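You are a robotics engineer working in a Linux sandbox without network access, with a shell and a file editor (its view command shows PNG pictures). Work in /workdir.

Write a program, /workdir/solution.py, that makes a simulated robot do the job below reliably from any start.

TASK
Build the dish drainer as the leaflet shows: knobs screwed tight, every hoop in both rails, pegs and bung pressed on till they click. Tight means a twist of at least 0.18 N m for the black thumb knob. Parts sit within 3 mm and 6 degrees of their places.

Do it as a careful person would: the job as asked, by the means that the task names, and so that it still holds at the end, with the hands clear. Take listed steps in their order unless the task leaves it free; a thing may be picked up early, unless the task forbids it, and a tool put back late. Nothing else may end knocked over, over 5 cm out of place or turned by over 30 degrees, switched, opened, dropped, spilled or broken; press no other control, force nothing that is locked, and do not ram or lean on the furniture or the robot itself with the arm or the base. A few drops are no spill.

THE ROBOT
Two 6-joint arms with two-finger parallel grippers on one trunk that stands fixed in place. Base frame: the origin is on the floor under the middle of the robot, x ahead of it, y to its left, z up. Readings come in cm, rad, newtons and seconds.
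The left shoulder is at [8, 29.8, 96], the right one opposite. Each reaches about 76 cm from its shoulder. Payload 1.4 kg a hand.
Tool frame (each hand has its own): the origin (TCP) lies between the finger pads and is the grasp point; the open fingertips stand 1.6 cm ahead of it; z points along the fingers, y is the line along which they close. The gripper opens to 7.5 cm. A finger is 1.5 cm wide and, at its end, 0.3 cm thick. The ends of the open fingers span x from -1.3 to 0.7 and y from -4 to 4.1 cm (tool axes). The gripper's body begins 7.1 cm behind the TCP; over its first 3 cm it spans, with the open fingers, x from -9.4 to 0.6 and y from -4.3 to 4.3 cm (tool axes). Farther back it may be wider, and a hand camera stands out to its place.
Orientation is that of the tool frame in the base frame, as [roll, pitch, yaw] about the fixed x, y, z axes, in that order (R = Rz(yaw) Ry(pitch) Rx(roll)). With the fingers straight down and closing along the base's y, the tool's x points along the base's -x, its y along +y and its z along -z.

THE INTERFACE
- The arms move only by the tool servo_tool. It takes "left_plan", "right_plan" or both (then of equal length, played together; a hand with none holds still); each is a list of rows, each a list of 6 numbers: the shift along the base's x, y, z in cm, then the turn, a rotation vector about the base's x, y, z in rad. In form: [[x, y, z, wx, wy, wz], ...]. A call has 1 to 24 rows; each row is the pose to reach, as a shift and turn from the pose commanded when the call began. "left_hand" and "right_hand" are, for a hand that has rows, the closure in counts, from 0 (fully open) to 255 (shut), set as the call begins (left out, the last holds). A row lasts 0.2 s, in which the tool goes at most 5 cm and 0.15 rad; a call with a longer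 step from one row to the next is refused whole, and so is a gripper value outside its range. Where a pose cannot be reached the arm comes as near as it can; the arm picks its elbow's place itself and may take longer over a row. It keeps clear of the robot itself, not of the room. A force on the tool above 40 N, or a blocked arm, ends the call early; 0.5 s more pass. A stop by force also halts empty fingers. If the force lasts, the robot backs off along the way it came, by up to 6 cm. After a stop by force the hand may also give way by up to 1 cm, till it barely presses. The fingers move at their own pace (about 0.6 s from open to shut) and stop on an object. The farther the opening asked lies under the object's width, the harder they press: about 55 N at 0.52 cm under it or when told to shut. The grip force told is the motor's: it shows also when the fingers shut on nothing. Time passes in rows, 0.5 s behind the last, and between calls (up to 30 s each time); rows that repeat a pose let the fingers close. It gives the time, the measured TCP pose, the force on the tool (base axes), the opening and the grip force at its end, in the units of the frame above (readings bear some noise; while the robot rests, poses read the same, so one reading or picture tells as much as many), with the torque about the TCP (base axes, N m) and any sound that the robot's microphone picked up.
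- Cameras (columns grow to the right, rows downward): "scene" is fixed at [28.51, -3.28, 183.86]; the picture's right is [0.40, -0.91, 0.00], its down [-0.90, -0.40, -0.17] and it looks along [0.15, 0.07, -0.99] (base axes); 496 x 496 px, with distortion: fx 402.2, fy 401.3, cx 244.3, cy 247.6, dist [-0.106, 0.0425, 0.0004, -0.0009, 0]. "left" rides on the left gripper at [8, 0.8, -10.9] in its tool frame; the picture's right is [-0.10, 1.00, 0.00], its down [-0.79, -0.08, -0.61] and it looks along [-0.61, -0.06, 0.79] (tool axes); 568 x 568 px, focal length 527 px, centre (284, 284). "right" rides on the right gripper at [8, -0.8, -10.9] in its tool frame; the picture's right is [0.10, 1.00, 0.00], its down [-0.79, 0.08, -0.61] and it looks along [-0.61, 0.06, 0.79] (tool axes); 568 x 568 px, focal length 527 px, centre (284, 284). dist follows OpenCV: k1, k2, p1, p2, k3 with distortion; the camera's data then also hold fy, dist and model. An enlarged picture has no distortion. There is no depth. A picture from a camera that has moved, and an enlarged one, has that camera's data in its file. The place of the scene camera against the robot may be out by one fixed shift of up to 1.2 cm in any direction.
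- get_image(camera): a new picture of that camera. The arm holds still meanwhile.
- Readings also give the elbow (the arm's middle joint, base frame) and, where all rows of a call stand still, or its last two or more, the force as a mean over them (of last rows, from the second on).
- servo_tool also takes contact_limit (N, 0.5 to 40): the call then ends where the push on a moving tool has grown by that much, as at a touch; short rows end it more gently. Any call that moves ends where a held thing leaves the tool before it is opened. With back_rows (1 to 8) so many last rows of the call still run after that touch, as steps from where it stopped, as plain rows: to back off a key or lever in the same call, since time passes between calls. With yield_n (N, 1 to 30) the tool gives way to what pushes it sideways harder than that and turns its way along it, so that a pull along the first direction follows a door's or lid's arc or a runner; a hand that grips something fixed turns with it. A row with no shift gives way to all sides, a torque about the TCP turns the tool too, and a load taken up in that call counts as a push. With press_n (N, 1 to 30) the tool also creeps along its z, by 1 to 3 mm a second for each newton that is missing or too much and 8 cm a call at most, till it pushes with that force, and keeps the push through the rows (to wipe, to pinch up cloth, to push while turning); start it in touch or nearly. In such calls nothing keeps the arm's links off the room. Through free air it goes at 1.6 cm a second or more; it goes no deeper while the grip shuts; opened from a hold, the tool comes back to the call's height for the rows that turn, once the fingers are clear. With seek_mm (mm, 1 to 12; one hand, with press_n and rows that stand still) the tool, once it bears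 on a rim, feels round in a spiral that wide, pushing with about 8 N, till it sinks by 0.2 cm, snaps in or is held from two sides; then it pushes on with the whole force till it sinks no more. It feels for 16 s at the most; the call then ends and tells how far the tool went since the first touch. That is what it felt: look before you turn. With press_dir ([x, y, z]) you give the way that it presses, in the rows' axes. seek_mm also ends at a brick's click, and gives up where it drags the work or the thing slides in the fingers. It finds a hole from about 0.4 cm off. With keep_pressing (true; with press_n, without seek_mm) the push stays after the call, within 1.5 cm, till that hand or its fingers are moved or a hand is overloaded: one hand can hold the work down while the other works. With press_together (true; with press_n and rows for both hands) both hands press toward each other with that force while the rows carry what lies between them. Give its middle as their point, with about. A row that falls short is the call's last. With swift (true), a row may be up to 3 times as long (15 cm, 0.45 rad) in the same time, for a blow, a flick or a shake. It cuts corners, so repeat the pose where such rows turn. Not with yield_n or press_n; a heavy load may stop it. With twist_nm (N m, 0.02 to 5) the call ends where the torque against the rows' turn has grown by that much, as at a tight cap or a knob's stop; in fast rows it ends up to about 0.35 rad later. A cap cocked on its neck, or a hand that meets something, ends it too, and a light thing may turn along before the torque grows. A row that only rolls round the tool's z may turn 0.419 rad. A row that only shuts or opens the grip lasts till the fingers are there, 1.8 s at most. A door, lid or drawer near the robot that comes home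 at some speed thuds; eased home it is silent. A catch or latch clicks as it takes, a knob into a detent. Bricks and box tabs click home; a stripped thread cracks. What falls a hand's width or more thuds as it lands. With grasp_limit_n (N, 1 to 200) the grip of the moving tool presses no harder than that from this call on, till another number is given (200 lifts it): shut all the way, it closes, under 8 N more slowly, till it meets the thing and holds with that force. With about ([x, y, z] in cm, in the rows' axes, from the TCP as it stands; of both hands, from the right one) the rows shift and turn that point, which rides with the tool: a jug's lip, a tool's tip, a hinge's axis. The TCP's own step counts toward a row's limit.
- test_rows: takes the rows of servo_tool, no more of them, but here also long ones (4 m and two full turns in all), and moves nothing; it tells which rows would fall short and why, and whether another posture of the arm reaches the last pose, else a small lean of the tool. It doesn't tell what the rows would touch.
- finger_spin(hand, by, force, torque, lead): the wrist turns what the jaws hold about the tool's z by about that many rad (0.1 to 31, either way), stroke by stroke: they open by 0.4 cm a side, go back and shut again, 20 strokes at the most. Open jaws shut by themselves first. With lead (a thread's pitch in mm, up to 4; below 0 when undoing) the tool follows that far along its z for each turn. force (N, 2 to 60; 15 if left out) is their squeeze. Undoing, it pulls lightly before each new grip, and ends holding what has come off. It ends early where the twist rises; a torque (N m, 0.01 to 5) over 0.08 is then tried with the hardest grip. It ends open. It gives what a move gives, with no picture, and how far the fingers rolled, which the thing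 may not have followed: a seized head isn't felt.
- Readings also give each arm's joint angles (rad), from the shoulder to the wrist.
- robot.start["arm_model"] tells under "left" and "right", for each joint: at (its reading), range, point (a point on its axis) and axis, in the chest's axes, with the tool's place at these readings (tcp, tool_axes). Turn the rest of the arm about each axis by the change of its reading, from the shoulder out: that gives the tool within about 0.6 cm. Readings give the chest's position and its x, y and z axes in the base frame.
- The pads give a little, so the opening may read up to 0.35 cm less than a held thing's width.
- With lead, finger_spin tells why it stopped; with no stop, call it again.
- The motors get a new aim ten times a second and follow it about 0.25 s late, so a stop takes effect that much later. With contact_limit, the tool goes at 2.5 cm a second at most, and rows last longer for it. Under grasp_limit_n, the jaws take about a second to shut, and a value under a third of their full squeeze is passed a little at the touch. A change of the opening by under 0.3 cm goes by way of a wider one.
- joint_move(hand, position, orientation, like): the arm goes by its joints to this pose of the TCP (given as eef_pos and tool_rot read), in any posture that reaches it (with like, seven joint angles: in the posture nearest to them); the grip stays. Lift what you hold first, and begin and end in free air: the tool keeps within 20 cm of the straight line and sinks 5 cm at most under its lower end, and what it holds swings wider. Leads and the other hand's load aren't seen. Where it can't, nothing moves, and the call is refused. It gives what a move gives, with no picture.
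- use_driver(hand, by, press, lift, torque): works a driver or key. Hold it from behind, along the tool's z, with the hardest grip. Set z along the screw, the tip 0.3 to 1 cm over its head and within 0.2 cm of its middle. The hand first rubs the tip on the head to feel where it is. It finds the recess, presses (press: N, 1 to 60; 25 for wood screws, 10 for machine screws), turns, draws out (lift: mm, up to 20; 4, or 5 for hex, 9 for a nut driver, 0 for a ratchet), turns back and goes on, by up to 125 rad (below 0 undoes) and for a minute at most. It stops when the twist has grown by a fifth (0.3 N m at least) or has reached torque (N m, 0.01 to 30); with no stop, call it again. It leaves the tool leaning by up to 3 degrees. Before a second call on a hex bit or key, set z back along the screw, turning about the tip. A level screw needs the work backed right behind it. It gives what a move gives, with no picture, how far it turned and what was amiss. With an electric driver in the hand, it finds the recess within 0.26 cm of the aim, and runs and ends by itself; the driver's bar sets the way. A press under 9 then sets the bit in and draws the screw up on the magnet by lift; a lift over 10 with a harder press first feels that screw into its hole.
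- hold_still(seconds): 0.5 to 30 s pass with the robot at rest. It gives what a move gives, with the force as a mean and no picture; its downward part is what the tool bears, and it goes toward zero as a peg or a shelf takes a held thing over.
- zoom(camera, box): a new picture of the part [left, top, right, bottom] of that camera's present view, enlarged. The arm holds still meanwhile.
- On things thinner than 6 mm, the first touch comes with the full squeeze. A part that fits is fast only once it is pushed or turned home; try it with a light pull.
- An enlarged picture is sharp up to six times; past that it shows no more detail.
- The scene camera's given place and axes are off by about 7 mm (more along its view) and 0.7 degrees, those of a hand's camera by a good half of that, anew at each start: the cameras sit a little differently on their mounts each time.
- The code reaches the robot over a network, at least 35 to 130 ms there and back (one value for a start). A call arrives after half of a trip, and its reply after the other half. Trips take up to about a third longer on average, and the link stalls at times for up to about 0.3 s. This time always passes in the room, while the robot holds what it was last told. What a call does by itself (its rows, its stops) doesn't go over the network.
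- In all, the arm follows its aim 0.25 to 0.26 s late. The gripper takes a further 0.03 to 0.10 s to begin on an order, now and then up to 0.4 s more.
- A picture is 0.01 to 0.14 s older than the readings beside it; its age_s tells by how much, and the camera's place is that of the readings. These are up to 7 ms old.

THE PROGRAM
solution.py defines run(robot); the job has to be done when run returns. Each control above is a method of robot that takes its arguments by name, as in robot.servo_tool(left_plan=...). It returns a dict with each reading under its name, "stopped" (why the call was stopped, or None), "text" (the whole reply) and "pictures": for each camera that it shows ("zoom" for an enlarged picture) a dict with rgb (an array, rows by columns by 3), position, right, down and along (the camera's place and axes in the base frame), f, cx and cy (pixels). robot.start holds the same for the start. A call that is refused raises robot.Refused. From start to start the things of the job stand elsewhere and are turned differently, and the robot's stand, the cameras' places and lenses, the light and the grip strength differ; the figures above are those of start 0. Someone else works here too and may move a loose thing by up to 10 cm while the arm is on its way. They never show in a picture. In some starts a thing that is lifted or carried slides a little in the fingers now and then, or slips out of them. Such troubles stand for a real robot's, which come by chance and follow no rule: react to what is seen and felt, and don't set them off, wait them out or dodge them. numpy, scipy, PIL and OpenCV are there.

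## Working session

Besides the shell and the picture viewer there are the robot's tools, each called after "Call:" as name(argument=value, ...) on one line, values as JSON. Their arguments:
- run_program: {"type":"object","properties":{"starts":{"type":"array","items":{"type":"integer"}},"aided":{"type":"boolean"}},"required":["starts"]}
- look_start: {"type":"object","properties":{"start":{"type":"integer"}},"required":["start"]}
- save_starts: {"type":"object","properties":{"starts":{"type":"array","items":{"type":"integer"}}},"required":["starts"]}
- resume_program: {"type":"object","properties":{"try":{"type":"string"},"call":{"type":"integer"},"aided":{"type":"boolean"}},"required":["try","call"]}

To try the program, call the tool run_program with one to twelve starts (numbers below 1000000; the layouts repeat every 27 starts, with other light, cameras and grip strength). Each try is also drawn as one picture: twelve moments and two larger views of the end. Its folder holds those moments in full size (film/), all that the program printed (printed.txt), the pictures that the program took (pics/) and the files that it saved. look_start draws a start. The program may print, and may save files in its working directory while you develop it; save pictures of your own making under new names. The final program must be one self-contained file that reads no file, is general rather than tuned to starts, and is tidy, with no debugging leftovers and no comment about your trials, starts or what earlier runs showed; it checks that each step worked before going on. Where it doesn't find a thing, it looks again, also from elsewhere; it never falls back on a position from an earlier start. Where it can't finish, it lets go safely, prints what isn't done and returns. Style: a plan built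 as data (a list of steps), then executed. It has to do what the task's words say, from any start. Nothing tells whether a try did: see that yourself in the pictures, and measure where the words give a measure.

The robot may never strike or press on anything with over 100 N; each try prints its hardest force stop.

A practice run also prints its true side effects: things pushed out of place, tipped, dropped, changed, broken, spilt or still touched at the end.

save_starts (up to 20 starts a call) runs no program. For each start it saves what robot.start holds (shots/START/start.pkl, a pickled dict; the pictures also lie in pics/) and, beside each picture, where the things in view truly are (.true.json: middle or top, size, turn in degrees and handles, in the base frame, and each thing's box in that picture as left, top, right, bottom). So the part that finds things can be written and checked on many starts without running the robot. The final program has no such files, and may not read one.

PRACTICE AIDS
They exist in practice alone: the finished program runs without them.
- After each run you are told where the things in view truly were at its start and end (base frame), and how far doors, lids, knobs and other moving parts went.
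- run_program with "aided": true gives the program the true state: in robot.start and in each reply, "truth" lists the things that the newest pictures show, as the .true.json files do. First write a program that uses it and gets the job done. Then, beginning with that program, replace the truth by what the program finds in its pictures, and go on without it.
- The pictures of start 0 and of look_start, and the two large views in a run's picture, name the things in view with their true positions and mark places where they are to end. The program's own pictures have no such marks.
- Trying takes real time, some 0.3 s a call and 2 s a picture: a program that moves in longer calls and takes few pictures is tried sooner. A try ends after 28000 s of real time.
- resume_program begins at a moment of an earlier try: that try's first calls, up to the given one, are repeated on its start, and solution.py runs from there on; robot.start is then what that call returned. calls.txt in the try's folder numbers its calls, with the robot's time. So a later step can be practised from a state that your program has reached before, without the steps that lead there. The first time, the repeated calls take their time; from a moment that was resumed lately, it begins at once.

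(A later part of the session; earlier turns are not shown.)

```bash
cd /workdir; cat src/a_geometry.py src/b_vision.py
```

```text
"""Builds the dish drainer of the leaflet with two arms and their hand cameras.

Lengths are in cm and poses are 4 x 4 matrices. The arms first calibrate
themselves on the drainer's base; from then on every part is measured by fitting
its outline to a picture, before it is gripped, in the hand and in its place.
"""
import contextlib
import copy
import itertools
import math
from collections import namedtuple
from functools import cached_property, lru_cache

import cv2
import numpy as np
from scipy.ndimage import maximum_filter1d
from scipy.optimize import least_squares, linear_sum_assignment
from scipy.spatial import ConvexHull
from scipy.spatial.transform import Rotation

# ---------------------------------------------------------------- geometry

X, Y, Z = np.eye(3)
DEG = np.pi / 180
norm, inv = np.linalg.norm, np.linalg.inv


def rot(vector):
    return cv2.Rodrigues(np.asarray(vector, float))[0]


def rotvec(matrix):
    return cv2.Rodrigues(np.ascontiguousarray(matrix[:3, :3]))[0].ravel()


def pose(position=(0, 0, 0), rotation=np.eye(3)):
    result = np.eye(4)
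    result[:3, :3], result[:3, 3] = rotation, position
    return result


def turn(vector, about=(0, 0, 0)):
    """The motion that turns by a rotation vector about a point."""
    rotation = rot(vector)
    return pose(about - rotation @ about, rotation)


def raised(T, height):
    return pose(Z * height) @ T


def backed(tool, distance):
    """The tool moved as straight up as it can go without moving along the closing line."""
    return pose(distance * unit(Z - tool[2, 1] * tool[:3, 1])) @ tool


def apply(T, points):
    return np.asarray(points, float) @ T[:3, :3].T + T[:3, 3]


def unit(vector):
    return vector / (norm(vector, axis=-1, keepdims=True) + 1e-12)


def angle(a, b):
    return np.arccos(np.clip(unit(a) @ unit(b), -1, 1))


def swing(a, b):
    """The shortest rotation vector that takes direction a to direction b."""
    axis = np.cross(a, b)
    if norm(axis) < 1e-9:
        axis = np.cross(a, X if abs(a[0]) < 0.9 else Y)
    return unit(axis) * angle(a, b)


def change(start, end):
    """Shift and turn, in the outer axes, from one pose to another."""
    return np.r_[end[:3, 3] - start[:3, 3], rotvec(end[:3, :3] @ start[:3, :3].T)]


def changed(T, step):
    return pose(T[:3, 3] + step[:3], rot(step[3:]) @ T[:3, :3])


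def between(start, end, shift=4.0, twist=0.14):
    """Evenly spaced poses after start, up to end."""
    step = change(start, end)
    count = int(max(norm(step[:3]) / shift, norm(step[3:]) / twist)) + 1
    return [changed(start, step * k / count) for k in range(1, count + 1)]


def downward(yaw=0.0, pitch=0.0, roll=0.0):
    """Tool axes with the fingers down; pitch leans the tips away from the camera."""
    return rot(Z * yaw * DEG) @ rot(X * roll * DEG) @ rot(Y * (180 - pitch) * DEG)


def circle(radius, z, x=0.0, y=0.0, count=48):
    a = np.arange(count) * 2 * np.pi / count
    return np.c_[x + radius * np.cos(a), y + radius * np.sin(a), np.full(count, z)]


def grid(middle, half_x, half_y, step):
    xs, ys = (np.arange(-half, half + step / 2, step) for half in (half_x, half_y))
    return middle + np.stack(np.meshgrid(xs, ys, 0, indexing="ij"), -1).reshape(-1, 3)


class Solid:
    """A convex body: the hull of some points, with a coarser hull for quick tests."""

    def __init__(self, points, coarse=None):
        self.points = np.array(points, float)
        hull = ConvexHull(self.points if coarse is None else coarse)
        self.faces = np.unique(hull.equations.round(4), axis=0)
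        self.middle = (self.points.min(0) + self.points.max(0)) / 2
        self.half = np.ptp(self.points, axis=0) / 2
        self.radius = norm(self.points - self.middle, axis=1).max()
        self.triangles = hull.points[hull.simplices]

    def distance(self, points):
        """How far points lie outside (negative inside); never too large."""
        return (self.faces[:, :3] @ points.T + self.faces[:, 3:]).max(0)

    def beyond(self, low, high):
        """Whether a face parts the body from the box between two corners."""
        normals = self.faces[:, :3]
        return (np.minimum(normals * low, normals * high).sum(1) + self.faces[:, 3]).max() > 0

    def crossed(self, eye, points, margin, reach):
        """Which lines of sight meet the body within reach times their length."""
        rate = (points - eye) @ self.faces[:, :3].T + 1e-12
        at = (margin - self.faces[:, :3] @ eye - self.faces[:, 3]) / rate
        enter = np.where(rate < 0, at, 0).max(1)
        leave = np.where(rate > 0, at, np.inf).min(1)
        return np.maximum(enter, 0) < np.minimum(leave, reach)

    def skin(self, spacing):
        """Points spread over the surface."""
        found = [self.triangles.reshape(-1, 3)]
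        for corners in self.triangles:
            n = int(norm(corners - np.roll(corners, 1, 0), axis=1).max() / spacing) + 1
            shares = [(i, j, n - i - j) for i in range(n + 1) for j in range(n + 1 - i)]
            found.append(np.array(shares) @ corners / n)
        found = np.vstack(found)
        return found[np.unique(np.floor(found / spacing), axis=0, return_index=True)[1]]


def lathe(profile, x=0.0, y=0.0):
    """A round body from (radius, height) pairs."""
    return Solid(*(np.vstack([circle(r, z, x, y, n) for r, z in profile]) for n in (48, 16)))


def block(xs, ys, zs):
    along = np.linspace(*ys, int(abs(ys[1] - ys[0]) / 4) + 2)
    return Solid(list(itertools.product(xs, along, zs)))


# ---------------------------------------------------------------- pictures

Fit = namedtuple("Fit", "pose information support count")


def camera_of(picture):
    axes = np.array([picture[name] for name in ("right", "down", "along")]).T
    return pose(picture["position"], Rotation.from_matrix(axes).as_matrix())


class View:
    """A picture with the pose of its camera and the robot's own bodies in it."""

    def __init__(self, picture, camera, hidden_by=(), balance=1.0):
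        self.raw, self.balance = picture["rgb"], balance
        self.f = picture["f"]
        self.centre = np.array([picture["cx"], picture["cy"]]) - 0.5
        self.size = np.array(self.raw.shape[1::-1])
        self.camera = camera
        self.hidden_by = list(hidden_by)
        self.cues = {}

    @cached_property
    def rgb(self):
        return cv2.GaussianBlur((self.raw * self.balance).astype(np.float32), (0, 0), 0.7)

    @property
    def eye(self):
        return self.camera[:3, 3]

    def depth(self, points):
        return (points - self.eye) @ self.camera[:3, 2]

    def project(self, points):
        local = (points - self.eye) @ self.camera[:3, :3]
        return local[..., :2] / np.maximum(local[..., 2:], 0.1) * self.f + self.centre

    def ray(self, pixels):
        flat = (np.asarray(pixels) - self.centre) / self.f
        return flat @ self.camera[:3, :2].T + self.camera[:3, 2]

    def at_height(self, pixels, z):
        ray = self.ray(pixels)
        return self.eye + ray * (z - self.eye[2]) / np.minimum(ray[..., 2:], -1e-3)

    def shows(self, points, border=3):
        pixels = self.project(points)
        return ((pixels > border) & (pixels < self.size - 1 - border)).all(-1)

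    def cue(self, name):
        """A picture in which the named material is brighter than its surroundings."""
        if name not in self.cues:
            r, g, b = cv2.split(np.log(self.rgb + 12))
            self.cues[name] = {
                "any": lambda: cv2.merge([r, g, b]),
                "light": lambda: (2 * r + g + b) / 4,
                "dark": lambda: -np.maximum(r, b),
                "wood": lambda: 0.8 * r - 0.6 * b,
                "teal": lambda: g - r - np.maximum(b - g, 0),
                "red": lambda: (r - g) / 2,
                "blue": lambda: (b - r) / 2,
                "grey": lambda: -abs(r - b) / 2,
            }[name]()
        return self.cues[name]

    def colours(self, points):
        u, v = np.clip(self.project(points).round().astype(int), 0, self.size - 1).T
        return self.rgb[v, u]

    def whitening(self, points):
        """The gains that take the colour cast out of points that are known to be white."""
        seen = self.shows(points) & ~hidden(self.eye, points, self.hidden_by)
        white = np.median(self.colours(points[seen]), axis=0) if seen.any() else np.ones(3)
        return white.mean() / white

    def has_colour(self, name, points):
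        """Whether the picture has the colour of the named material at each point."""
        r, g, b = np.log(self.colours(points) + 12).T
        usual = np.log(np.median(self.rgb[:self.size[1] * 2 // 3:8, ::8].max(2)) + 12)
        return self.shows(points, 0) & {
            "wood": (r - b > 0.35) & (r - g < 0.55),
            "teal": (g - r > 0.35) & (b - g < 0.14),
            "red": r - g > 0.65,
            "black": (np.maximum(r, b) < usual - 0.3) & (abs(r - b) < 0.4),
            "steel": abs(r - b) < 0.35,
            None: True,
        }[name]

    def edge_maps(self, cue, reach):
        """For twelve directions, at half size: whether the cue falls that way within reach."""
        if (cue, reach) not in self.cues:
            image = cv2.GaussianBlur(self.cue(cue), (0, 0), 0.5 + reach / 12)
            du, dv = (cv2.Sobel(image, -1, *order).reshape(*image.shape[:2], -1) / -4
                      for order in ((1, 0), (0, 1)))
            maps = np.zeros((12, *(self.size[::-1] + 1) // 2), np.uint8)
            for k, (c, s, _) in enumerate(circle(1, 0, count=12).tolist()):
                fall, aside = du * c + dv * s, abs(du * s - dv * c).max(2)
                fall = np.maximum((abs(fall) if cue == "any" else fall).max(2) - 1.5 * aside, 0)
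                weight = (255 * fall ** 2 / (fall ** 2 + 0.07 ** 2)).astype(np.uint8)
                weight = cv2.dilate(weight, np.ones((2 * reach + 1,) * 2, np.uint8))
                maps[k, 1:-1, 1:-1] = cv2.blur(weight, (reach | 1,) * 2)[::2, ::2][1:-1, 1:-1]
            self.cues[cue, reach] = maps
        return self.cues[cue, reach]

    def unbounded(self):
        """The same camera with no border to its picture and nothing in its way."""
        wide = copy.copy(self)
        wide.centre, wide.size, wide.hidden_by = self.centre + 3000, self.size + 6000, []
        return wide

    def box_round(self, points, least=0):
        """The square part of the picture that shows the points."""
        pixels = self.project(np.asarray(points))
        side = min(max(np.ptp(pixels, axis=0).max(), least, self.size[0] / 6), self.size.min())
        corner = np.clip((pixels.min(0) + pixels.max(0) - side) / 2, 0, self.size - side).astype(int)
        return [*corner.tolist(), *(corner + int(side)).tolist()]

    def sample(self, image, pixels):
        pixels = pixels.astype(np.float32)
        return cv2.remap(image, pixels[..., 0], pixels[..., 1], cv2.INTER_LINEAR,
                         borderMode=cv2.BORDER_REPLICATE)

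    def edges_near(self, cue, pixels, normals, span, keep=4):
        """Offsets along each normal, and weights, of the edges where the cue falls."""
        line = pixels[:, None] + normals[:, None] * np.arange(-span - 2, span + 3)[:, None]
        side = normals[:, None, ::-1] * [1.2, -1.2]
        colour, value = (sum(self.sample(image, line + side * k) for k in (-1, 0, 1)) / 3
                         for image in (self.rgb, self.cue(cue)))
        slope = norm(colour[:, :-2] - colour[:, 2:], axis=2)
        left, mid, right = slope[:, :-2], slope[:, 1:-1], slope[:, 2:]
        offset = 0.5 * (left - right) / np.minimum(left - 2 * mid + right, -1e-6)
        offset = np.clip(offset, -1, 1) + np.arange(-span, span + 1)
        fall = value[:, 1:-3] - value[:, 3:-1]
        fall = norm(fall, axis=2) / 1.5 if cue == "any" else np.maximum(fall, 0)
        fall = fall * ((mid >= left) & (mid > right))
        weight = fall ** 2 / (fall ** 2 + 0.06 ** 2)
        weight *= fall / (maximum_filter1d(fall, 9, axis=1) + 1e-6)
        best = np.argsort(-weight, axis=1)[:, :keep]
        return np.take_along_axis(offset, best, 1), np.take_along_axis(weight, best, 1)


def hidden(eye, points, bodies, reach=1.0):
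    """Which points are covered by bodies, given as (solid, pose, margin)."""
    covered = np.zeros(len(points), bool)
    sight = unit(points - eye)
    for solid, T, margin in bodies:
        to_middle = apply(T, solid.middle) - eye
        off_line = to_middle @ to_middle - (sight @ to_middle) ** 2
        near = (off_line < (solid.radius + margin + 0.1) ** 2) & ~covered
        if near.any():
            back = inv(T)
            covered[near] = solid.crossed(apply(back, eye), apply(back, points[near]),
                                          margin, reach)
    return covered


def outline(view, points):
    """Samples of the outline of a convex set of points: places and outward normals."""
    points = points[view.depth(points) > 1.5]
    nothing = np.zeros((0, 3)), np.zeros((0, 2))
    if len(points) < 3:
        return nothing
    pixels = view.project(points)
    if (pixels.max(0) < 0).any() or (pixels.min(0) > view.size).any():
        return nothing
    first = cv2.convexHull(pixels.astype(np.float32), returnPoints=False).ravel()
    second = np.roll(first, -1)
    sides = pixels[second] - pixels[first]
    ends = np.r_[0, np.cumsum(norm(sides, axis=1))]
    count = int(2.5 * np.sqrt(ends[-1]) + ends[-1] / 30) + 1
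    at = (np.arange(count) + 0.5) * ends[-1] / count
    k = np.searchsorted(ends, at) - 1
    share = (at - ends[k]) / (ends[k + 1] - ends[k])
    a, b = points[first[k]], points[second[k]]
    share = share * view.depth(a) / (share * view.depth(a) + (1 - share) * view.depth(b))
    places = a + (b - a) * share[:, None]
    keep = view.shows(places)
    return places[keep], unit(sides[k][keep, ::-1] * [1, -1])


def edge_evidence(shape, T, frame, spread, views, bodies):
    """For each edge sample: pixels per unit of motion in frame, and the edges near it."""
    gains, offsets, weights = [np.zeros((0, 6))], [np.zeros((0, 4))], [np.zeros((0, 4))]
    for view in views:
        places, normals, cues = shape.visible_edges(T, view, bodies)
        pixels = view.project(places)
        slope = -(normals * (pixels - view.centre)).sum(1)
        push = np.c_[normals * view.f, slope] / view.depth(places)[:, None]
        push = push @ view.camera[:3, :3].T @ frame[:3, :3]
        gain = np.c_[push, np.cross(apply(inv(frame), places), push)]
        for cue in np.unique(cues):
            mine = cues == cue
            span = int(min(6 + 3 * np.median(norm(gain[mine] * spread, axis=1)), 110))
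            offset, weight = view.edges_near(cue, pixels[mine], normals[mine], span)
            gains.append(gain[mine])
            offsets.append(offset)
            weights.append(weight)
    return np.vstack(gains), np.vstack(offsets), np.vstack(weights)


def settle_on_edges(gains, offsets, weights, starts, widths, mean):
    """Pulls each start (in units of the prior) onto the edges; returns the best one."""
    x = starts
    outer = (gains[:, :, None] * gains[:, None]).reshape(-1, 36)
    for width in widths:
        miss = offsets - (x @ gains.T)[..., None]
        match = weights * np.exp(-0.5 * (miss / width) ** 2)
        share = match / (match.sum(2, keepdims=True) + 0.2) / (2.5 * width) ** 2
        information = (share.sum(2) @ outer).reshape(-1, 6, 6)
        pull = (share * offsets).sum(2) @ gains + mean
        x = np.linalg.solve(information + np.eye(6), pull[..., None])[..., 0]
    best = np.argmax(match.max(2).sum(1) - ((x - mean) ** 2).sum(1))
    return x[best], information[best], match[best].max(1).mean()


def fit(shape, guess, views, spread, bodies=(), frame=None):
    """Moves a shape from a guess onto the edges in the views.

    spread says how far the guess may be off, along and about the axes of frame
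    (by default the world's axes at the shape's origin). The support of the result
    is the share of the expected edges that the pictures confirm.
    """
    frame = pose(guess[:3, 3]) if frame is None else frame
    spread = np.array(spread, float) * [1, 1, 1, DEG, DEG, DEG]
    total, T = np.zeros(6), guess
    for scale in (1.0, 0.15, 0.0, 0.0):
        gains, offsets, weights = edge_evidence(shape, T, frame, spread * scale, views, bodies)
        if len(gains) < 12:
            return Fit(guess, np.zeros((6, 6)), 0.0, len(gains))
        gains = gains * spread
        starts = np.zeros((1, 6))
        if scale:
            starts = np.r_[starts, np.random.default_rng(0).normal(0, 1.2 * scale, (47, 6))]
        widest = max(2.0, 0.5 * scale * np.median(norm(gains, axis=1)))
        widths = np.r_[np.geomspace(widest, 1.0, 9), 1.0]
        x, information, support = settle_on_edges(gains, offsets, weights, starts, widths, -total)
        total += x
        step = x * spread
        T = frame @ pose(step[:3], rot(step[3:])) @ inv(frame) @ T
        frame = frame @ pose(step[:3])
    return Fit(T, information / np.outer(spread, spread), support, len(gains))


def search(shape, view, stances, places, slack, keep=4):
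    """The poses, of all stances at all places, whose edges the view confirms best.

    A stance is a pose that is shifted by a place; edges may be off by slack.
    """
    middle = places[norm(places - places.mean(0), axis=1).argmin()]
    reach = int(np.clip(round(slack * view.f / view.depth(middle)), 1, 24))
    bare = view.unbounded()
    shifts = ((places - middle) @ view.camera[:3, :3]).astype(np.float32)
    found = []
    for stance in stances:
        points, normals, cues = shape.visible_edges(pose(middle) @ stance, bare, [])
        if len(points) < 12:
            continue
        points = ((points - view.eye) @ view.camera[:3, :3]).astype(np.float32)
        ways = np.round(np.arctan2(normals[:, 1], normals[:, 0]) * 6 / np.pi).astype(int) % 12
        tried = np.arange(len(places))
        for count, survivors in ((24, 80), (200, 12)):
            chosen = np.zeros(len(points), bool)
            chosen[np.linspace(0, len(points) - 1, count).astype(int)] = True
            scores = np.zeros(len(tried))
            for cue in np.unique(cues[chosen]):
                mine = chosen & (cues == cue)
                local = points[mine] + shifts[tried, None]
                pixels = local[..., :2] / np.maximum(local[..., 2:], 1) * view.f + view.centre
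                u, v = np.moveaxis((np.clip(pixels + 1, 0, view.size - 1) / 2).astype(int), -1, 0)
                scores += view.edge_maps(cue, reach)[ways[mine], v, u].sum(1) / (255 * chosen.sum())
            best = np.argsort(-scores)[:survivors]
            tried, scores = tried[best], scores[best]
        found += [(score, k, stance) for score, k in zip(scores, tried)]
    poses = []
    for _, k, stance in sorted(found, key=lambda entry: -entry[0])[:300]:
        T = pose(places[k]) @ stance
        steps = (change(T, other) for other in poses)
        if len(poses) < keep and all(norm(s[:3]) > 4 * slack or norm(s[3:]) > 0.7 for s in steps):
            poses.append(T)
    return poses
```

```bash
cd /workdir; cat src/c_parts.py src/d_arm.py
```

```text
# ---------------------------------------------------------------- shapes

Edge = namedtuple("Edge", "points cue facing merges", defaults=(None, False))


class Shape:
    """Convex solids, and the outlines by which they are known in a picture."""

    def __init__(self, solids, edges=(), cue=None):
        self.solids = solids
        self.edges = [Edge(s.points, cue, merges=True) for s in solids if cue] + list(edges)
        self.radius = max(norm(s.points, axis=1).max() for s in solids)

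    @cached_property
    def skin(self):
        return np.vstack([s.skin(min(0.25 + s.radius / 20, 1.5)) for s in self.solids])

    @cached_property
    def corners(self):
        return np.unique(np.vstack([s.triangles.reshape(-1, 3) for s in self.solids]), axis=0)

    def bodies(self, T, margin=0.0):
        return [(solid, T, margin) for solid in self.solids]

    def visible_edges(self, T, view, bodies):
        """The edges that a view shows: places, outward normals and cues."""
        eye = apply(inv(T), view.eye)
        places, normals, cues = [np.zeros((0, 3))], [np.zeros((0, 2))], []
        for edge in self.edges:
            if edge.facing is not None and unit(eye - edge.points.mean(0)) @ edge.facing < 0.15:
                continue
            points, across = outline(view, apply(T, edge.points))
            if len(points):
                others = [(s, T, -0.02) for s in self.solids if s.points is not edge.points]
                keep = ~hidden(view.eye, points, others, 9.0 if edge.merges else 0.998)
                places.append(points[keep])
                normals.append(across[keep])
                cues += [edge.cue] * keep.sum()
        places, normals = np.vstack(places), np.vstack(normals)
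        keep = ~hidden(view.eye, places, view.hidden_by + list(bodies))
        return places[keep], normals[keep], np.array(cues, str)[keep]


def rounded(half_x, half_y, radius, z):
    return np.vstack([circle(radius, z, x * (half_x - radius), y * (half_y - radius), 32)
                      for x in (1, -1) for y in np.linspace(-1, 1, 9)])


FLOOR, RIM, STUD_TOP, PIN_TOP, RING_TOP, DRAIN_TOP = 0.62, 1.55, 3.72, 2.0, 1.82, 1.42
HALF_WIDTH, HALF_LENGTH = 9.8, 19.8
STUDS = [(5, 17), (-5, 17), (5, -6), (-5, -6)]
PINS = [(0, -10.8), (-5.8, -10.8), (-5.8, -16.5)]
RING, DRAIN = (5.18, -14.6), (-0.6, -16.8)
HOOP_HOLES = [-7.5, -4.5, -1.5, 1.5, 4.5, 7.5]


def base_shape():
    a, b = HALF_WIDTH, HALF_LENGTH
    posts = [lathe([(0.3, FLOOR), (0.3, STUD_TOP - 0.15), (0.18, STUD_TOP)], *at) for at in STUDS]
    posts += [lathe([(0.49, FLOOR), (0.49, PIN_TOP - 0.14), (0.35, PIN_TOP)], *at) for at in PINS]
    posts += [lathe([(3.25, FLOOR), (3.25, RING_TOP)], *RING),
              lathe([(1.4, FLOOR), (1.4, DRAIN_TOP)], *DRAIN)]
    walls = [block((s * (a - 0.4), s * a), (1 - b, b - 1), (0, RIM)) for s in (1, -1)]
    walls += [block((1 - a, a - 1), (s * (b - 0.4), s * b), (0, RIM)) for s in (1, -1)]
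    edges = [Edge(np.r_[rounded(a, b, 1.6, RIM), rounded(a, b, 1.6, 0.44)], "light"),
             Edge(circle(2.97, RING_TOP, *RING), "any"), Edge(circle(0.93, DRAIN_TOP, *DRAIN), "dark")]
    return Shape(posts + walls, edges + [Edge(post.points, "dark") for post in posts])


BASE = base_shape()
WHITE_FLOOR = grid(np.array([0, 4, FLOOR]), 7, 12, 1.0)

# Sections through a finger: z, its two ends in x, its two faces outward from the pad.
FINGER = [(1.6, 0.53, -0.71, 0, 0.24), (1.3, 0.53, -0.96, 0, 0.32), (-1.09, 0.53, -2.99, 0.06, 0.75),
          (-4.88, 0.53, -6.18, 0.3, 2.26), (-5.5, 0.53, -8.89, 1.31, 2.58)]
PALM = block((-9.4, 0.7), (-6.5, 6.5), (-10.5, -5.3))
WRIST = lathe([(4.3, -21), (4.3, -10)], x=-4.3)
WRIST_MOTORS = Shape([block((-10, 4), (-4, 4), (-4, 11))])
LINK = block((-4.5, 4.5), (-4.5, 4.5), (-5, 30))
CAMERA = Solid([(x, y, z) for y in (-3.2, 3.2)
                for x, z in ((9.8, -9.5), (6.2, -12.3), (11.5, -11.7), (8, -14.8), (0, -15), (0, -12.5))])


@lru_cache(maxsize=64)
def hand_shape(opening):
    fingers = [Solid([(x, side * (opening / 2 + y), z) for z, *s in piece for x in s[:2] for y in s[2:]])
               for side in (1, -1) for piece in (FINGER[:3], FINGER[2:])]
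    return Shape(fingers + [PALM], [Edge(f.points, "dark", merges=True) for f in fingers])


class Assembly:
    """Shapes that are fixed to each other, given as (shape, pose)."""

    def __init__(self, members):
        self.members = members

    def visible_edges(self, T, view, bodies):
        found = []
        for shape, at in self.members:
            others = [body for other, there in self.members if there is not at
                      for body in other.bodies(T @ there, -0.03)]
            found.append(shape.visible_edges(T @ at, view, others + list(bodies)))
        return [np.concatenate(column) for column in zip(*found)]


ROUND = 24
FINGERTIP = FINGER[0][0]
Grip = namedtuple("Grip", "tool point width pitch cost")


def pinches(point, width, depth, cost=0.0, yaw=0, roll=0):
    """Grips on a point of a part, all round the closing line; the tips pass it by depth."""
    return [Grip(pose(point, downward(yaw, pitch, roll)) @ pose(Z * (depth - FINGERTIP)),
                 np.array(point, float), width, pitch, cost + abs(pitch) / 30)
            for pitch in np.arange(-180, 180, 7.5)]


class Part(Shape):
    """A loose thing. It stands along z as it is mounted, and looks the same in so many turns.

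    rests are the rotation vectors, in degrees, by which it can lie on a table, and
    leans those from which it settles into the nearest rest when it is let go.
    It shows its colour all over, or else at the points of the swatch.
    """

    def __init__(self, name, colour, turns, rests, grips, solids, edges=(), cue=None, leans=(), swatch=None):
        super().__init__(solids, edges, cue)
        self.name, self.colour, self.turns, self.grips = name, colour, turns, grips
        self.points = np.vstack([solid.points for solid in solids])
        self.middle = (self.points.min(0) + self.points.max(0)) / 2
        self.inner = np.vstack([0.75 * s.skin(s.radius / 3) + 0.25 * s.middle for s in solids])
        self.swatch = self.inner if swatch is None else swatch
        self.usual_likeness = {None: 0.55, "steel": 0.55, "wood": 0.62}.get(colour, 0.8)
        arms = self.inner - self.middle
        self.leverage = np.array([norm(np.cross(arms, axis), axis=1).mean() for axis in (X, Y, Z)])
        self.rests = [self.standing(rot(np.multiply(rest, DEG))) for rest in rests]
        self.leans = [rot(lean * DEG) for lean in leans]

    def standing(self, rotation):
        """The pose with this rotation that lies on z = 0, its middle over the origin."""
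        return pose([*-(rotation @ self.middle)[:2], -(self.points @ rotation[2]).min()], rotation)

    def releases(self, rest):
        """The rotations in which the part can be let go so that it comes to a rest."""
        return [rest[:3, :3]] + [lean for lean in self.leans
                                 if rest is min(self.rests, key=lambda other: angle(other[2, :3], lean[2]))]

    def alike(self, T, most=ROUND):
        """Poses in which the part looks as it does in the given one."""
        count = min(self.turns, most)
        return [T @ turn(Z * 2 * np.pi * k / count) for k in range(count)]

    def stances(self, rest, step):
        """A way of lying, turned in steps that move its ends by about step."""
        turns = self.turns if abs(rest[2, 2]) > 0.99 else 1
        extent = norm(apply(rest, self.points)[:, :2], axis=1).max()
        count = 1 if turns == ROUND else int(2 * np.pi * extent / step / turns) + 1
        return [turn(Z * 2 * np.pi * k / count / turns) @ rest for k in range(count)]


def wire(a, b, radius):
    along = pose(a, rot(swing(Z, b - a)))
    return Solid(*(apply(along, np.r_[circle(radius, 0, count=n), circle(radius, norm(b - a), count=n)])
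                   for n in (24, 8)))


def hoop_solids():
    side = np.array([(5, 0, 0)] + [(2.8 + 2.2 * np.cos(a), 0, 7.8 + 2.2 * np.sin(a))
                                   for a in np.linspace(0, np.pi / 2, 5)])
    line = np.r_[side, side[::-1] * [-1, 1, 1]]
    return [wire(a, b, 0.26) for a, b in zip(line, line[1:])]


def fin(turned):
    return Solid(apply(turn(Z * turned), [(x, y, z) for half, z in ((2.1, 0), (2.49, 0.4), (2.49, 7.2))
                                          for x in (half, -half) for y in (0.14, -0.14)]))


RAIL = Part("rail", "wood", 2, [0 * X, 90 * X],
            [grip for x in (0, -3, 3) for z, cost in ((1.1, 0), (1.6, 2))
             for grip in pinches((x, 0, z), 2.4, 0.65, cost + abs(x) / 2)]
            + [grip for x in (0, -3, 3) for grip in pinches((x, -0.7, 1), 2.0, 0.45, 2, roll=90)],
            [Solid(list(itertools.product(np.linspace(-12.8, 12.8, 9), (-1.2, 1.2), (0, 2))))],
            [Edge(circle(0.3, 2, x), "dark", Z) for x in (-11.5, *HOOP_HOLES, 11.5)], "wood",
            [-36 * X, -40 * X, -44 * X])
KNOB = Part("knob", "black", ROUND, [0 * Y, 87 * Y, 180 * Y],
            pinches(1.15 * Z, 2.7, 0.7) + pinches(0.95 * Z, 2.7, 0.35, 2) + pinches(1.35 * Z, 2.7, 0.35, 3),
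            [lathe([(0.98, 0.4), (1.36, 0.65), (1.36, 1.63), (1.21, 1.8)]), lathe([(0.98, 0), (0.98, 0.5)])],
            [Edge(circle(0.35, 0), "dark", -Z)], "dark", np.outer([8, 16, 24, 32, 95, 103], Y))
BUNG = Part("bung", "red", ROUND, [0 * Y, 62 * Y, 90 * Y, 180 * Y],
            pinches(1.4 * Z, 2.6, 0.35) + pinches(1.15 * Z, 2.6, 0.35, 2),
            [lathe([(1.3, 0.86), (1.3, 1.8), (1.14, 2.0)]), lathe([(0.77, 0), (0.93, 0.16), (0.93, 0.96)])],
            cue="red", leans=np.outer([8, 16, 24, 30, 97, 104], Y))
HOOP = Part("hoop", None, 2, [90 * X],
            [grip for roll in (22, -22, 34, -34, 46, -46)
             for grip in pinches((0, 0, 10), 0.5, 1.0, (abs(roll) - 22) / 12, roll=roll)],
            hoop_solids(), cue="any")
CUP = Part("cup", "steel", ROUND, [0 * Y, 90 * Y], pinches(6.6 * Z, 5.8, 1.4), [lathe([(2.9, 0), (2.9, 8)])],
           [Edge(circle(2.9, 8), "grey", Z), Edge(circle(2.68, 8), "dark", Z)], "any", swatch=circle(1.7, 7.8))
DIVIDER = Part("divider", "teal", 4, [0 * Y, 63.64 * (X + Y)],
               [grip for yaw in (0, 22.5, 45, 67.5) for grip in pinches(8.9 * Z, 1.4, 0.6, yaw=yaw)],
               [fin(0), fin(np.pi / 2), lathe([(0.69, 7), (0.69, 9.65), (0.54, 9.8)])], cue="teal")
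PEG = Part("peg", "teal", ROUND, [0 * Y, 95 * Y],
           pinches(7.5 * Z, 1.4, 1.4) + pinches(6 * Z, 1.46, 0.4, 2) + pinches(3 * Z, 1.53, 0.35, 5),
           [lathe([(0.784, 1.5), (0.678, 8.83), (0.43, 9.4)]), lathe([(1.474, 0), (1.474, 0.54), (0.784, 1.7)])],
           cue="teal")
STAND = Part("hoop stand", "wood", 2, [0 * X], [],
             [block((x - 1.05, x + 1.05), (-13.8, 13.8), (0.3, 2.6)) for x in (-5, 5)]
             + [block((-6.2, 6.2), (-13.8, 13.8), (0, 0.4))], cue="wood")
STAND_SLOTS = [pose((0, y, 0.4)) for y in (-11.5, -6.9, -2.3, 2.3, 6.9, 11.5)]
SHEET = np.array([(x, y, z) for x, z in ((0, 0.2), (15, 26.3)) for y in np.linspace(-21, 21, 9)])
LEAFLET = Shape([Solid(np.r_[SHEET, SHEET * [1, 1, 0]])], [Edge(SHEET, "light")])
MAT = Shape([block((-18.1, 18.1), (-41.1, 41.1), (-40, 0))], [Edge(rounded(18.1, 41.1, 2.5, 0), "blue")])


# ---------------------------------------------------------------- arms

OPEN = 7.5
STIFFNESS = np.array([80, 80, 80, 10, 10, 10]) * 100.0  # N cm per rad

# What calibration finds, and how large each error may be expected to be.
OFFSETS, SAG, FOOT, TIP, MOUNT = np.split(np.arange(24), [6, 12, 15, 18])
ERROR_SIZES = np.repeat([3 * DEG, 1 * DEG, 1.5, 0.6, 0.35, 0.5 * DEG], [6, 6, 3, 3, 3, 3])


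class Trouble(Exception):
    """Something did not go as planned; the step may be tried again."""


class Link:
    """The robot, its newest readings, and the arm whose order it is known to hold."""

    def __init__(self, robot):
        self.robot = robot
        self.readings = robot.start
        self.heard = ""
        self.in_step = None

    def call(self, name, **arguments):
        try:
            reply = getattr(self.robot, name)(**arguments)
        except self.robot.Refused as refusal:
            raise Trouble(f"{name} was refused: {refusal}") from None
        if "left_eef_pos" in reply:
            self.readings = reply
        self.heard += str(reply.get("heard", ""))
        return reply

    def picture(self, camera, box=None):
        if box is None:
            return self.call("get_image", camera=camera)["pictures"][camera]
        return self.call("zoom", camera=camera, box=box)["pictures"]["zoom"]


class Chain:
    """An arm's links. Its angles count from the upright, stretched arm."""

    AXES = (Z, Y, Y, Y, X, Z)

    def __init__(self, model, chest):
        at, limits, points, axes = (np.delete(model[key], 2, axis=0)
                                    for key in ("at", "range", "point", "axis"))
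        points = points + chest
        tool = pose(np.add(model["tcp"], chest), np.transpose(model["tool_axes"]))
        wrist = points[5] + axes[5] * ((points[4] - points[5]) @ axes[5])
        self.foot = np.r_[points[0, :2], points[1, 2]]
        self.lengths = norm(np.diff([self.foot, *points[1:4], wrist], axis=0), axis=1)
        self.steps = [self.foot, *(self.lengths[:, None] * [X, Z, Z, Z]), np.zeros(3)]
        self.to_tool = (tool[:3, 3] - wrist) @ tool[:3, :3]
        q = self.angles(tool)
        signs = np.sign((self.joint_axes(self.frames(q)) * axes).sum(1))
        self.limits = np.sort(q[:, None] + signs[:, None] * (limits - at[:, None]))
        self.limits[2, 0] = 0.3

    def frames(self, q):
        """The frame behind each joint, then the tool's."""
        found = [np.eye(4)]
        for step, axis, value in zip(self.steps, self.AXES, q):
            found.append(found[-1] @ pose(step, rot(axis * value)))
        return np.array(found[1:] + [found[-1] @ pose(self.to_tool)])

    def tool(self, q):
        return self.frames(q)[-1]

    def joint_axes(self, frames):
        return np.einsum("kij,kj->ki", frames[:6, :3, :3], self.AXES)

    def torques(self, q, point, force):
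        """What a force at a point of the tool does to each joint."""
        frames = self.frames(q)
        levers = apply(frames[-1], point) - frames[:6, :3, 3]
        return (np.cross(levers, force) * self.joint_axes(frames)).sum(1)

    def angles(self, tool):
        out, upper, fore, last = self.lengths
        x, y, z = tool[:3, 3] - tool[:3, :3] @ self.to_tool - self.foot
        heading = math.atan2(y, x)
        R = rot(-Z * heading) @ tool[:3, :3]
        slope = math.atan2(R[0, 2], R[2, 2]) % (2 * np.pi)
        r, z = math.hypot(x, y) - out - last * math.sin(slope), z - last * math.cos(slope)
        cosine = (r * r + z * z - upper ** 2 - fore ** 2) / (2 * upper * fore)
        elbow = math.acos(max(-1, min(1, cosine)))
        shoulder = math.atan2(r, z) - math.atan2(fore * math.sin(elbow), upper + fore * math.cos(elbow))
        return np.array([heading, shoulder, elbow, slope - shoulder - elbow,
                         math.atan2(-R[1, 2], math.hypot(R[1, 0], R[1, 1])), math.atan2(R[1, 0], R[1, 1])])

    def room(self, q):
        """How far the nearest joint is from its limit."""
        return min((q - self.limits[:, 0]).min(), (self.limits[:, 1] - q).min())


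class Arm:
    """One arm, driven in true poses: its calibration stands between them and the readings."""

    def __init__(self, link, side):
        start = link.robot.start
        self.link, self.side = link, side
        self.chain = Chain(start["arm_model"][side], start["chest position"])
        self.order = self.reading
        self.given_mount = inv(self.reading) @ camera_of(start["pictures"][side])
        self.errors = np.zeros(len(ERROR_SIZES))
        self.sightings = []
        self.balance = np.ones(3)
        self.held = self.grip = None
        self.hold = np.eye(4)

    def read(self, name):
        return np.array(self.link.readings[f"{self.side}_{name}"])

    @property
    def reading(self):
        return pose(self.read("eef_pos"), Rotation.from_euler("xyz", self.read("tool_rot")).as_matrix())

    @property
    def opening(self):
        return max(float(self.read("gripper_width")), 0.0)

    @property
    def gripping(self):
        return self.held is not None and abs(self.opening - self.grip.width + 0.1) < 0.3

    @property
    def tool(self):
        return self.corrected(self.reading, self.errors)

    @property
    def aim(self):
        return self.corrected(self.order, self.errors)

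    def joint_errors(self, q, errors):
        return errors[OFFSETS] + errors[SAG] * self.chain.torques(q, (-4, 0, -12), -Z / 30)

    def corrected(self, reading, errors):
        q = self.chain.angles(reading)
        return pose(errors[FOOT]) @ self.chain.tool(q + self.joint_errors(q, errors)) @ pose(errors[TIP])

    def uncorrected(self, tool):
        true = q = self.angles(tool)
        for _ in range(2):
            q = true - self.joint_errors(q, self.errors)
        return self.chain.tool(q)

    def angles(self, tool):
        return self.chain.angles(pose(-self.errors[FOOT]) @ tool @ pose(-self.errors[TIP]))

    def placed(self, q):
        return pose(self.errors[FOOT]) @ self.chain.tool(q) @ pose(self.errors[TIP])

    def frames(self, tool):
        return pose(self.errors[FOOT]) @ self.chain.frames(self.angles(tool))

    def room(self, tool):
        q = self.angles(tool)
        return min(self.chain.room(q), self.chain.room(q - self.errors[OFFSETS]))

    @property
    def mount(self):
        return changed(self.given_mount, self.errors[MOUNT])

    def view(self, picture):
        tool = self.tool
        return View(picture, tool @ self.mount, hand_shape(round(self.opening, 1)).bodies(tool, 0.12), self.balance)

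    def foresight(self, tool):
        """What the camera would take in from a pose, with the hand open."""
        blank = self.link.robot.start["pictures"][self.side]
        return View(blank, tool @ self.mount, hand_shape(OPEN).bodies(tool, 0.6))

    def look(self):
        return self.view(self.link.picture(self.side))

    def note(self, reading, camera, information, slack):
        """Keeps where the camera was found: in the room or, with no reading, on the hand."""
        doubt = inv(information + 1e-2 * np.eye(6))
        doubt += np.diag(np.repeat([slack, 2 * slack * DEG], 3) ** 2)
        self.sightings.append((reading, camera, inv(np.linalg.cholesky(doubt))))

    def calibrate(self):
        """Fits the errors to all sightings; returns how far off each of them is left."""
        def misses(scaled):
            errors = scaled * ERROR_SIZES
            mount = changed(self.given_mount, errors[MOUNT])
            return np.concatenate([scaled] + [
                weight @ change(camera, mount if reading is None else self.corrected(reading, errors) @ mount)
                for reading, camera, weight in self.sightings])

        result = least_squares(misses, self.errors / ERROR_SIZES + 1e-2, loss="soft_l1", f_scale=2,
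                               max_nfev=25, ftol=1e-4)
        self.errors = result.x * ERROR_SIZES
        return norm(result.fun[len(ERROR_SIZES):].reshape(-1, 6), axis=1)

    def renew_order(self):
        """A stop or a move by joints leaves the robot with orders of its own; this sets a known one."""
        reading = self.reading
        with contextlib.suppress(Trouble):
            self.link.call("joint_move", hand=self.side, position=self.read("eef_pos").tolist(),
                           orientation=self.read("tool_rot").tolist(), like=self.read("joint angles").tolist())
            self.order, self.link.in_step = reading, self

    def play(self, poses, rest=0, **options):
        """Moves through true poses, a row each if the speed limits allow; tells of a wanted stop."""
        if poses and self.link.in_step is not self:
            self.renew_order()
        orders, haste = [self.order], 3 if options.get("swift") else 1
        for tool in poses:
            orders += between(orders[-1], self.uncorrected(tool), 4.8 * haste, 0.145 * haste)
        orders = orders[1:] + orders[-1:] * rest
        for first in range(0, len(orders), 24):
            batch = orders[first:first + 24]
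            options[f"{self.side}_plan"] = [change(self.order, T).tolist() for T in batch]
            reply = self.link.call("servo_tool", **options)
            self.order = batch[-1]
            if reply["stopped"] or "short" in reply["text"]:
                self.order, self.link.in_step = self.reading, None
                if reply["stopped"] and options.keys() & {"twist_nm", "press_n", "contact_limit"}:
                    return True
                if poses or reply["stopped"]:
                    raise Trouble(f"the {self.side} arm was stopped: {reply['stopped'] or 'out of reach'}")
        return False

    def line(self, tool, pace=1.5, rest=0):
        self.play(between(self.aim, tool, pace, 0.1), rest)

    def pushing(self, tool, force):
        """The order under which the soft arm, held at a pose, pushes with a force."""
        q = self.angles(tool)
        return self.placed(q + self.chain.torques(q, (0, 0, 0), force) / STIFFNESS)

    def press(self, force, rest=5, **options):
        """Bears straight down with a force."""
        down = unit(change(self.order, self.uncorrected(raised(self.aim, -1)))[:3])
        self.play([], rest, press_n=force, press_dir=down.tolist(), **options)
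        self.order, self.link.in_step = self.reading, None

    def set_opening(self, opening):
        counts = int(np.clip(round(255 * (1 - opening / OPEN)), 0, 255))
        self.play([], rest=2, **{f"{self.side}_hand": counts})
```

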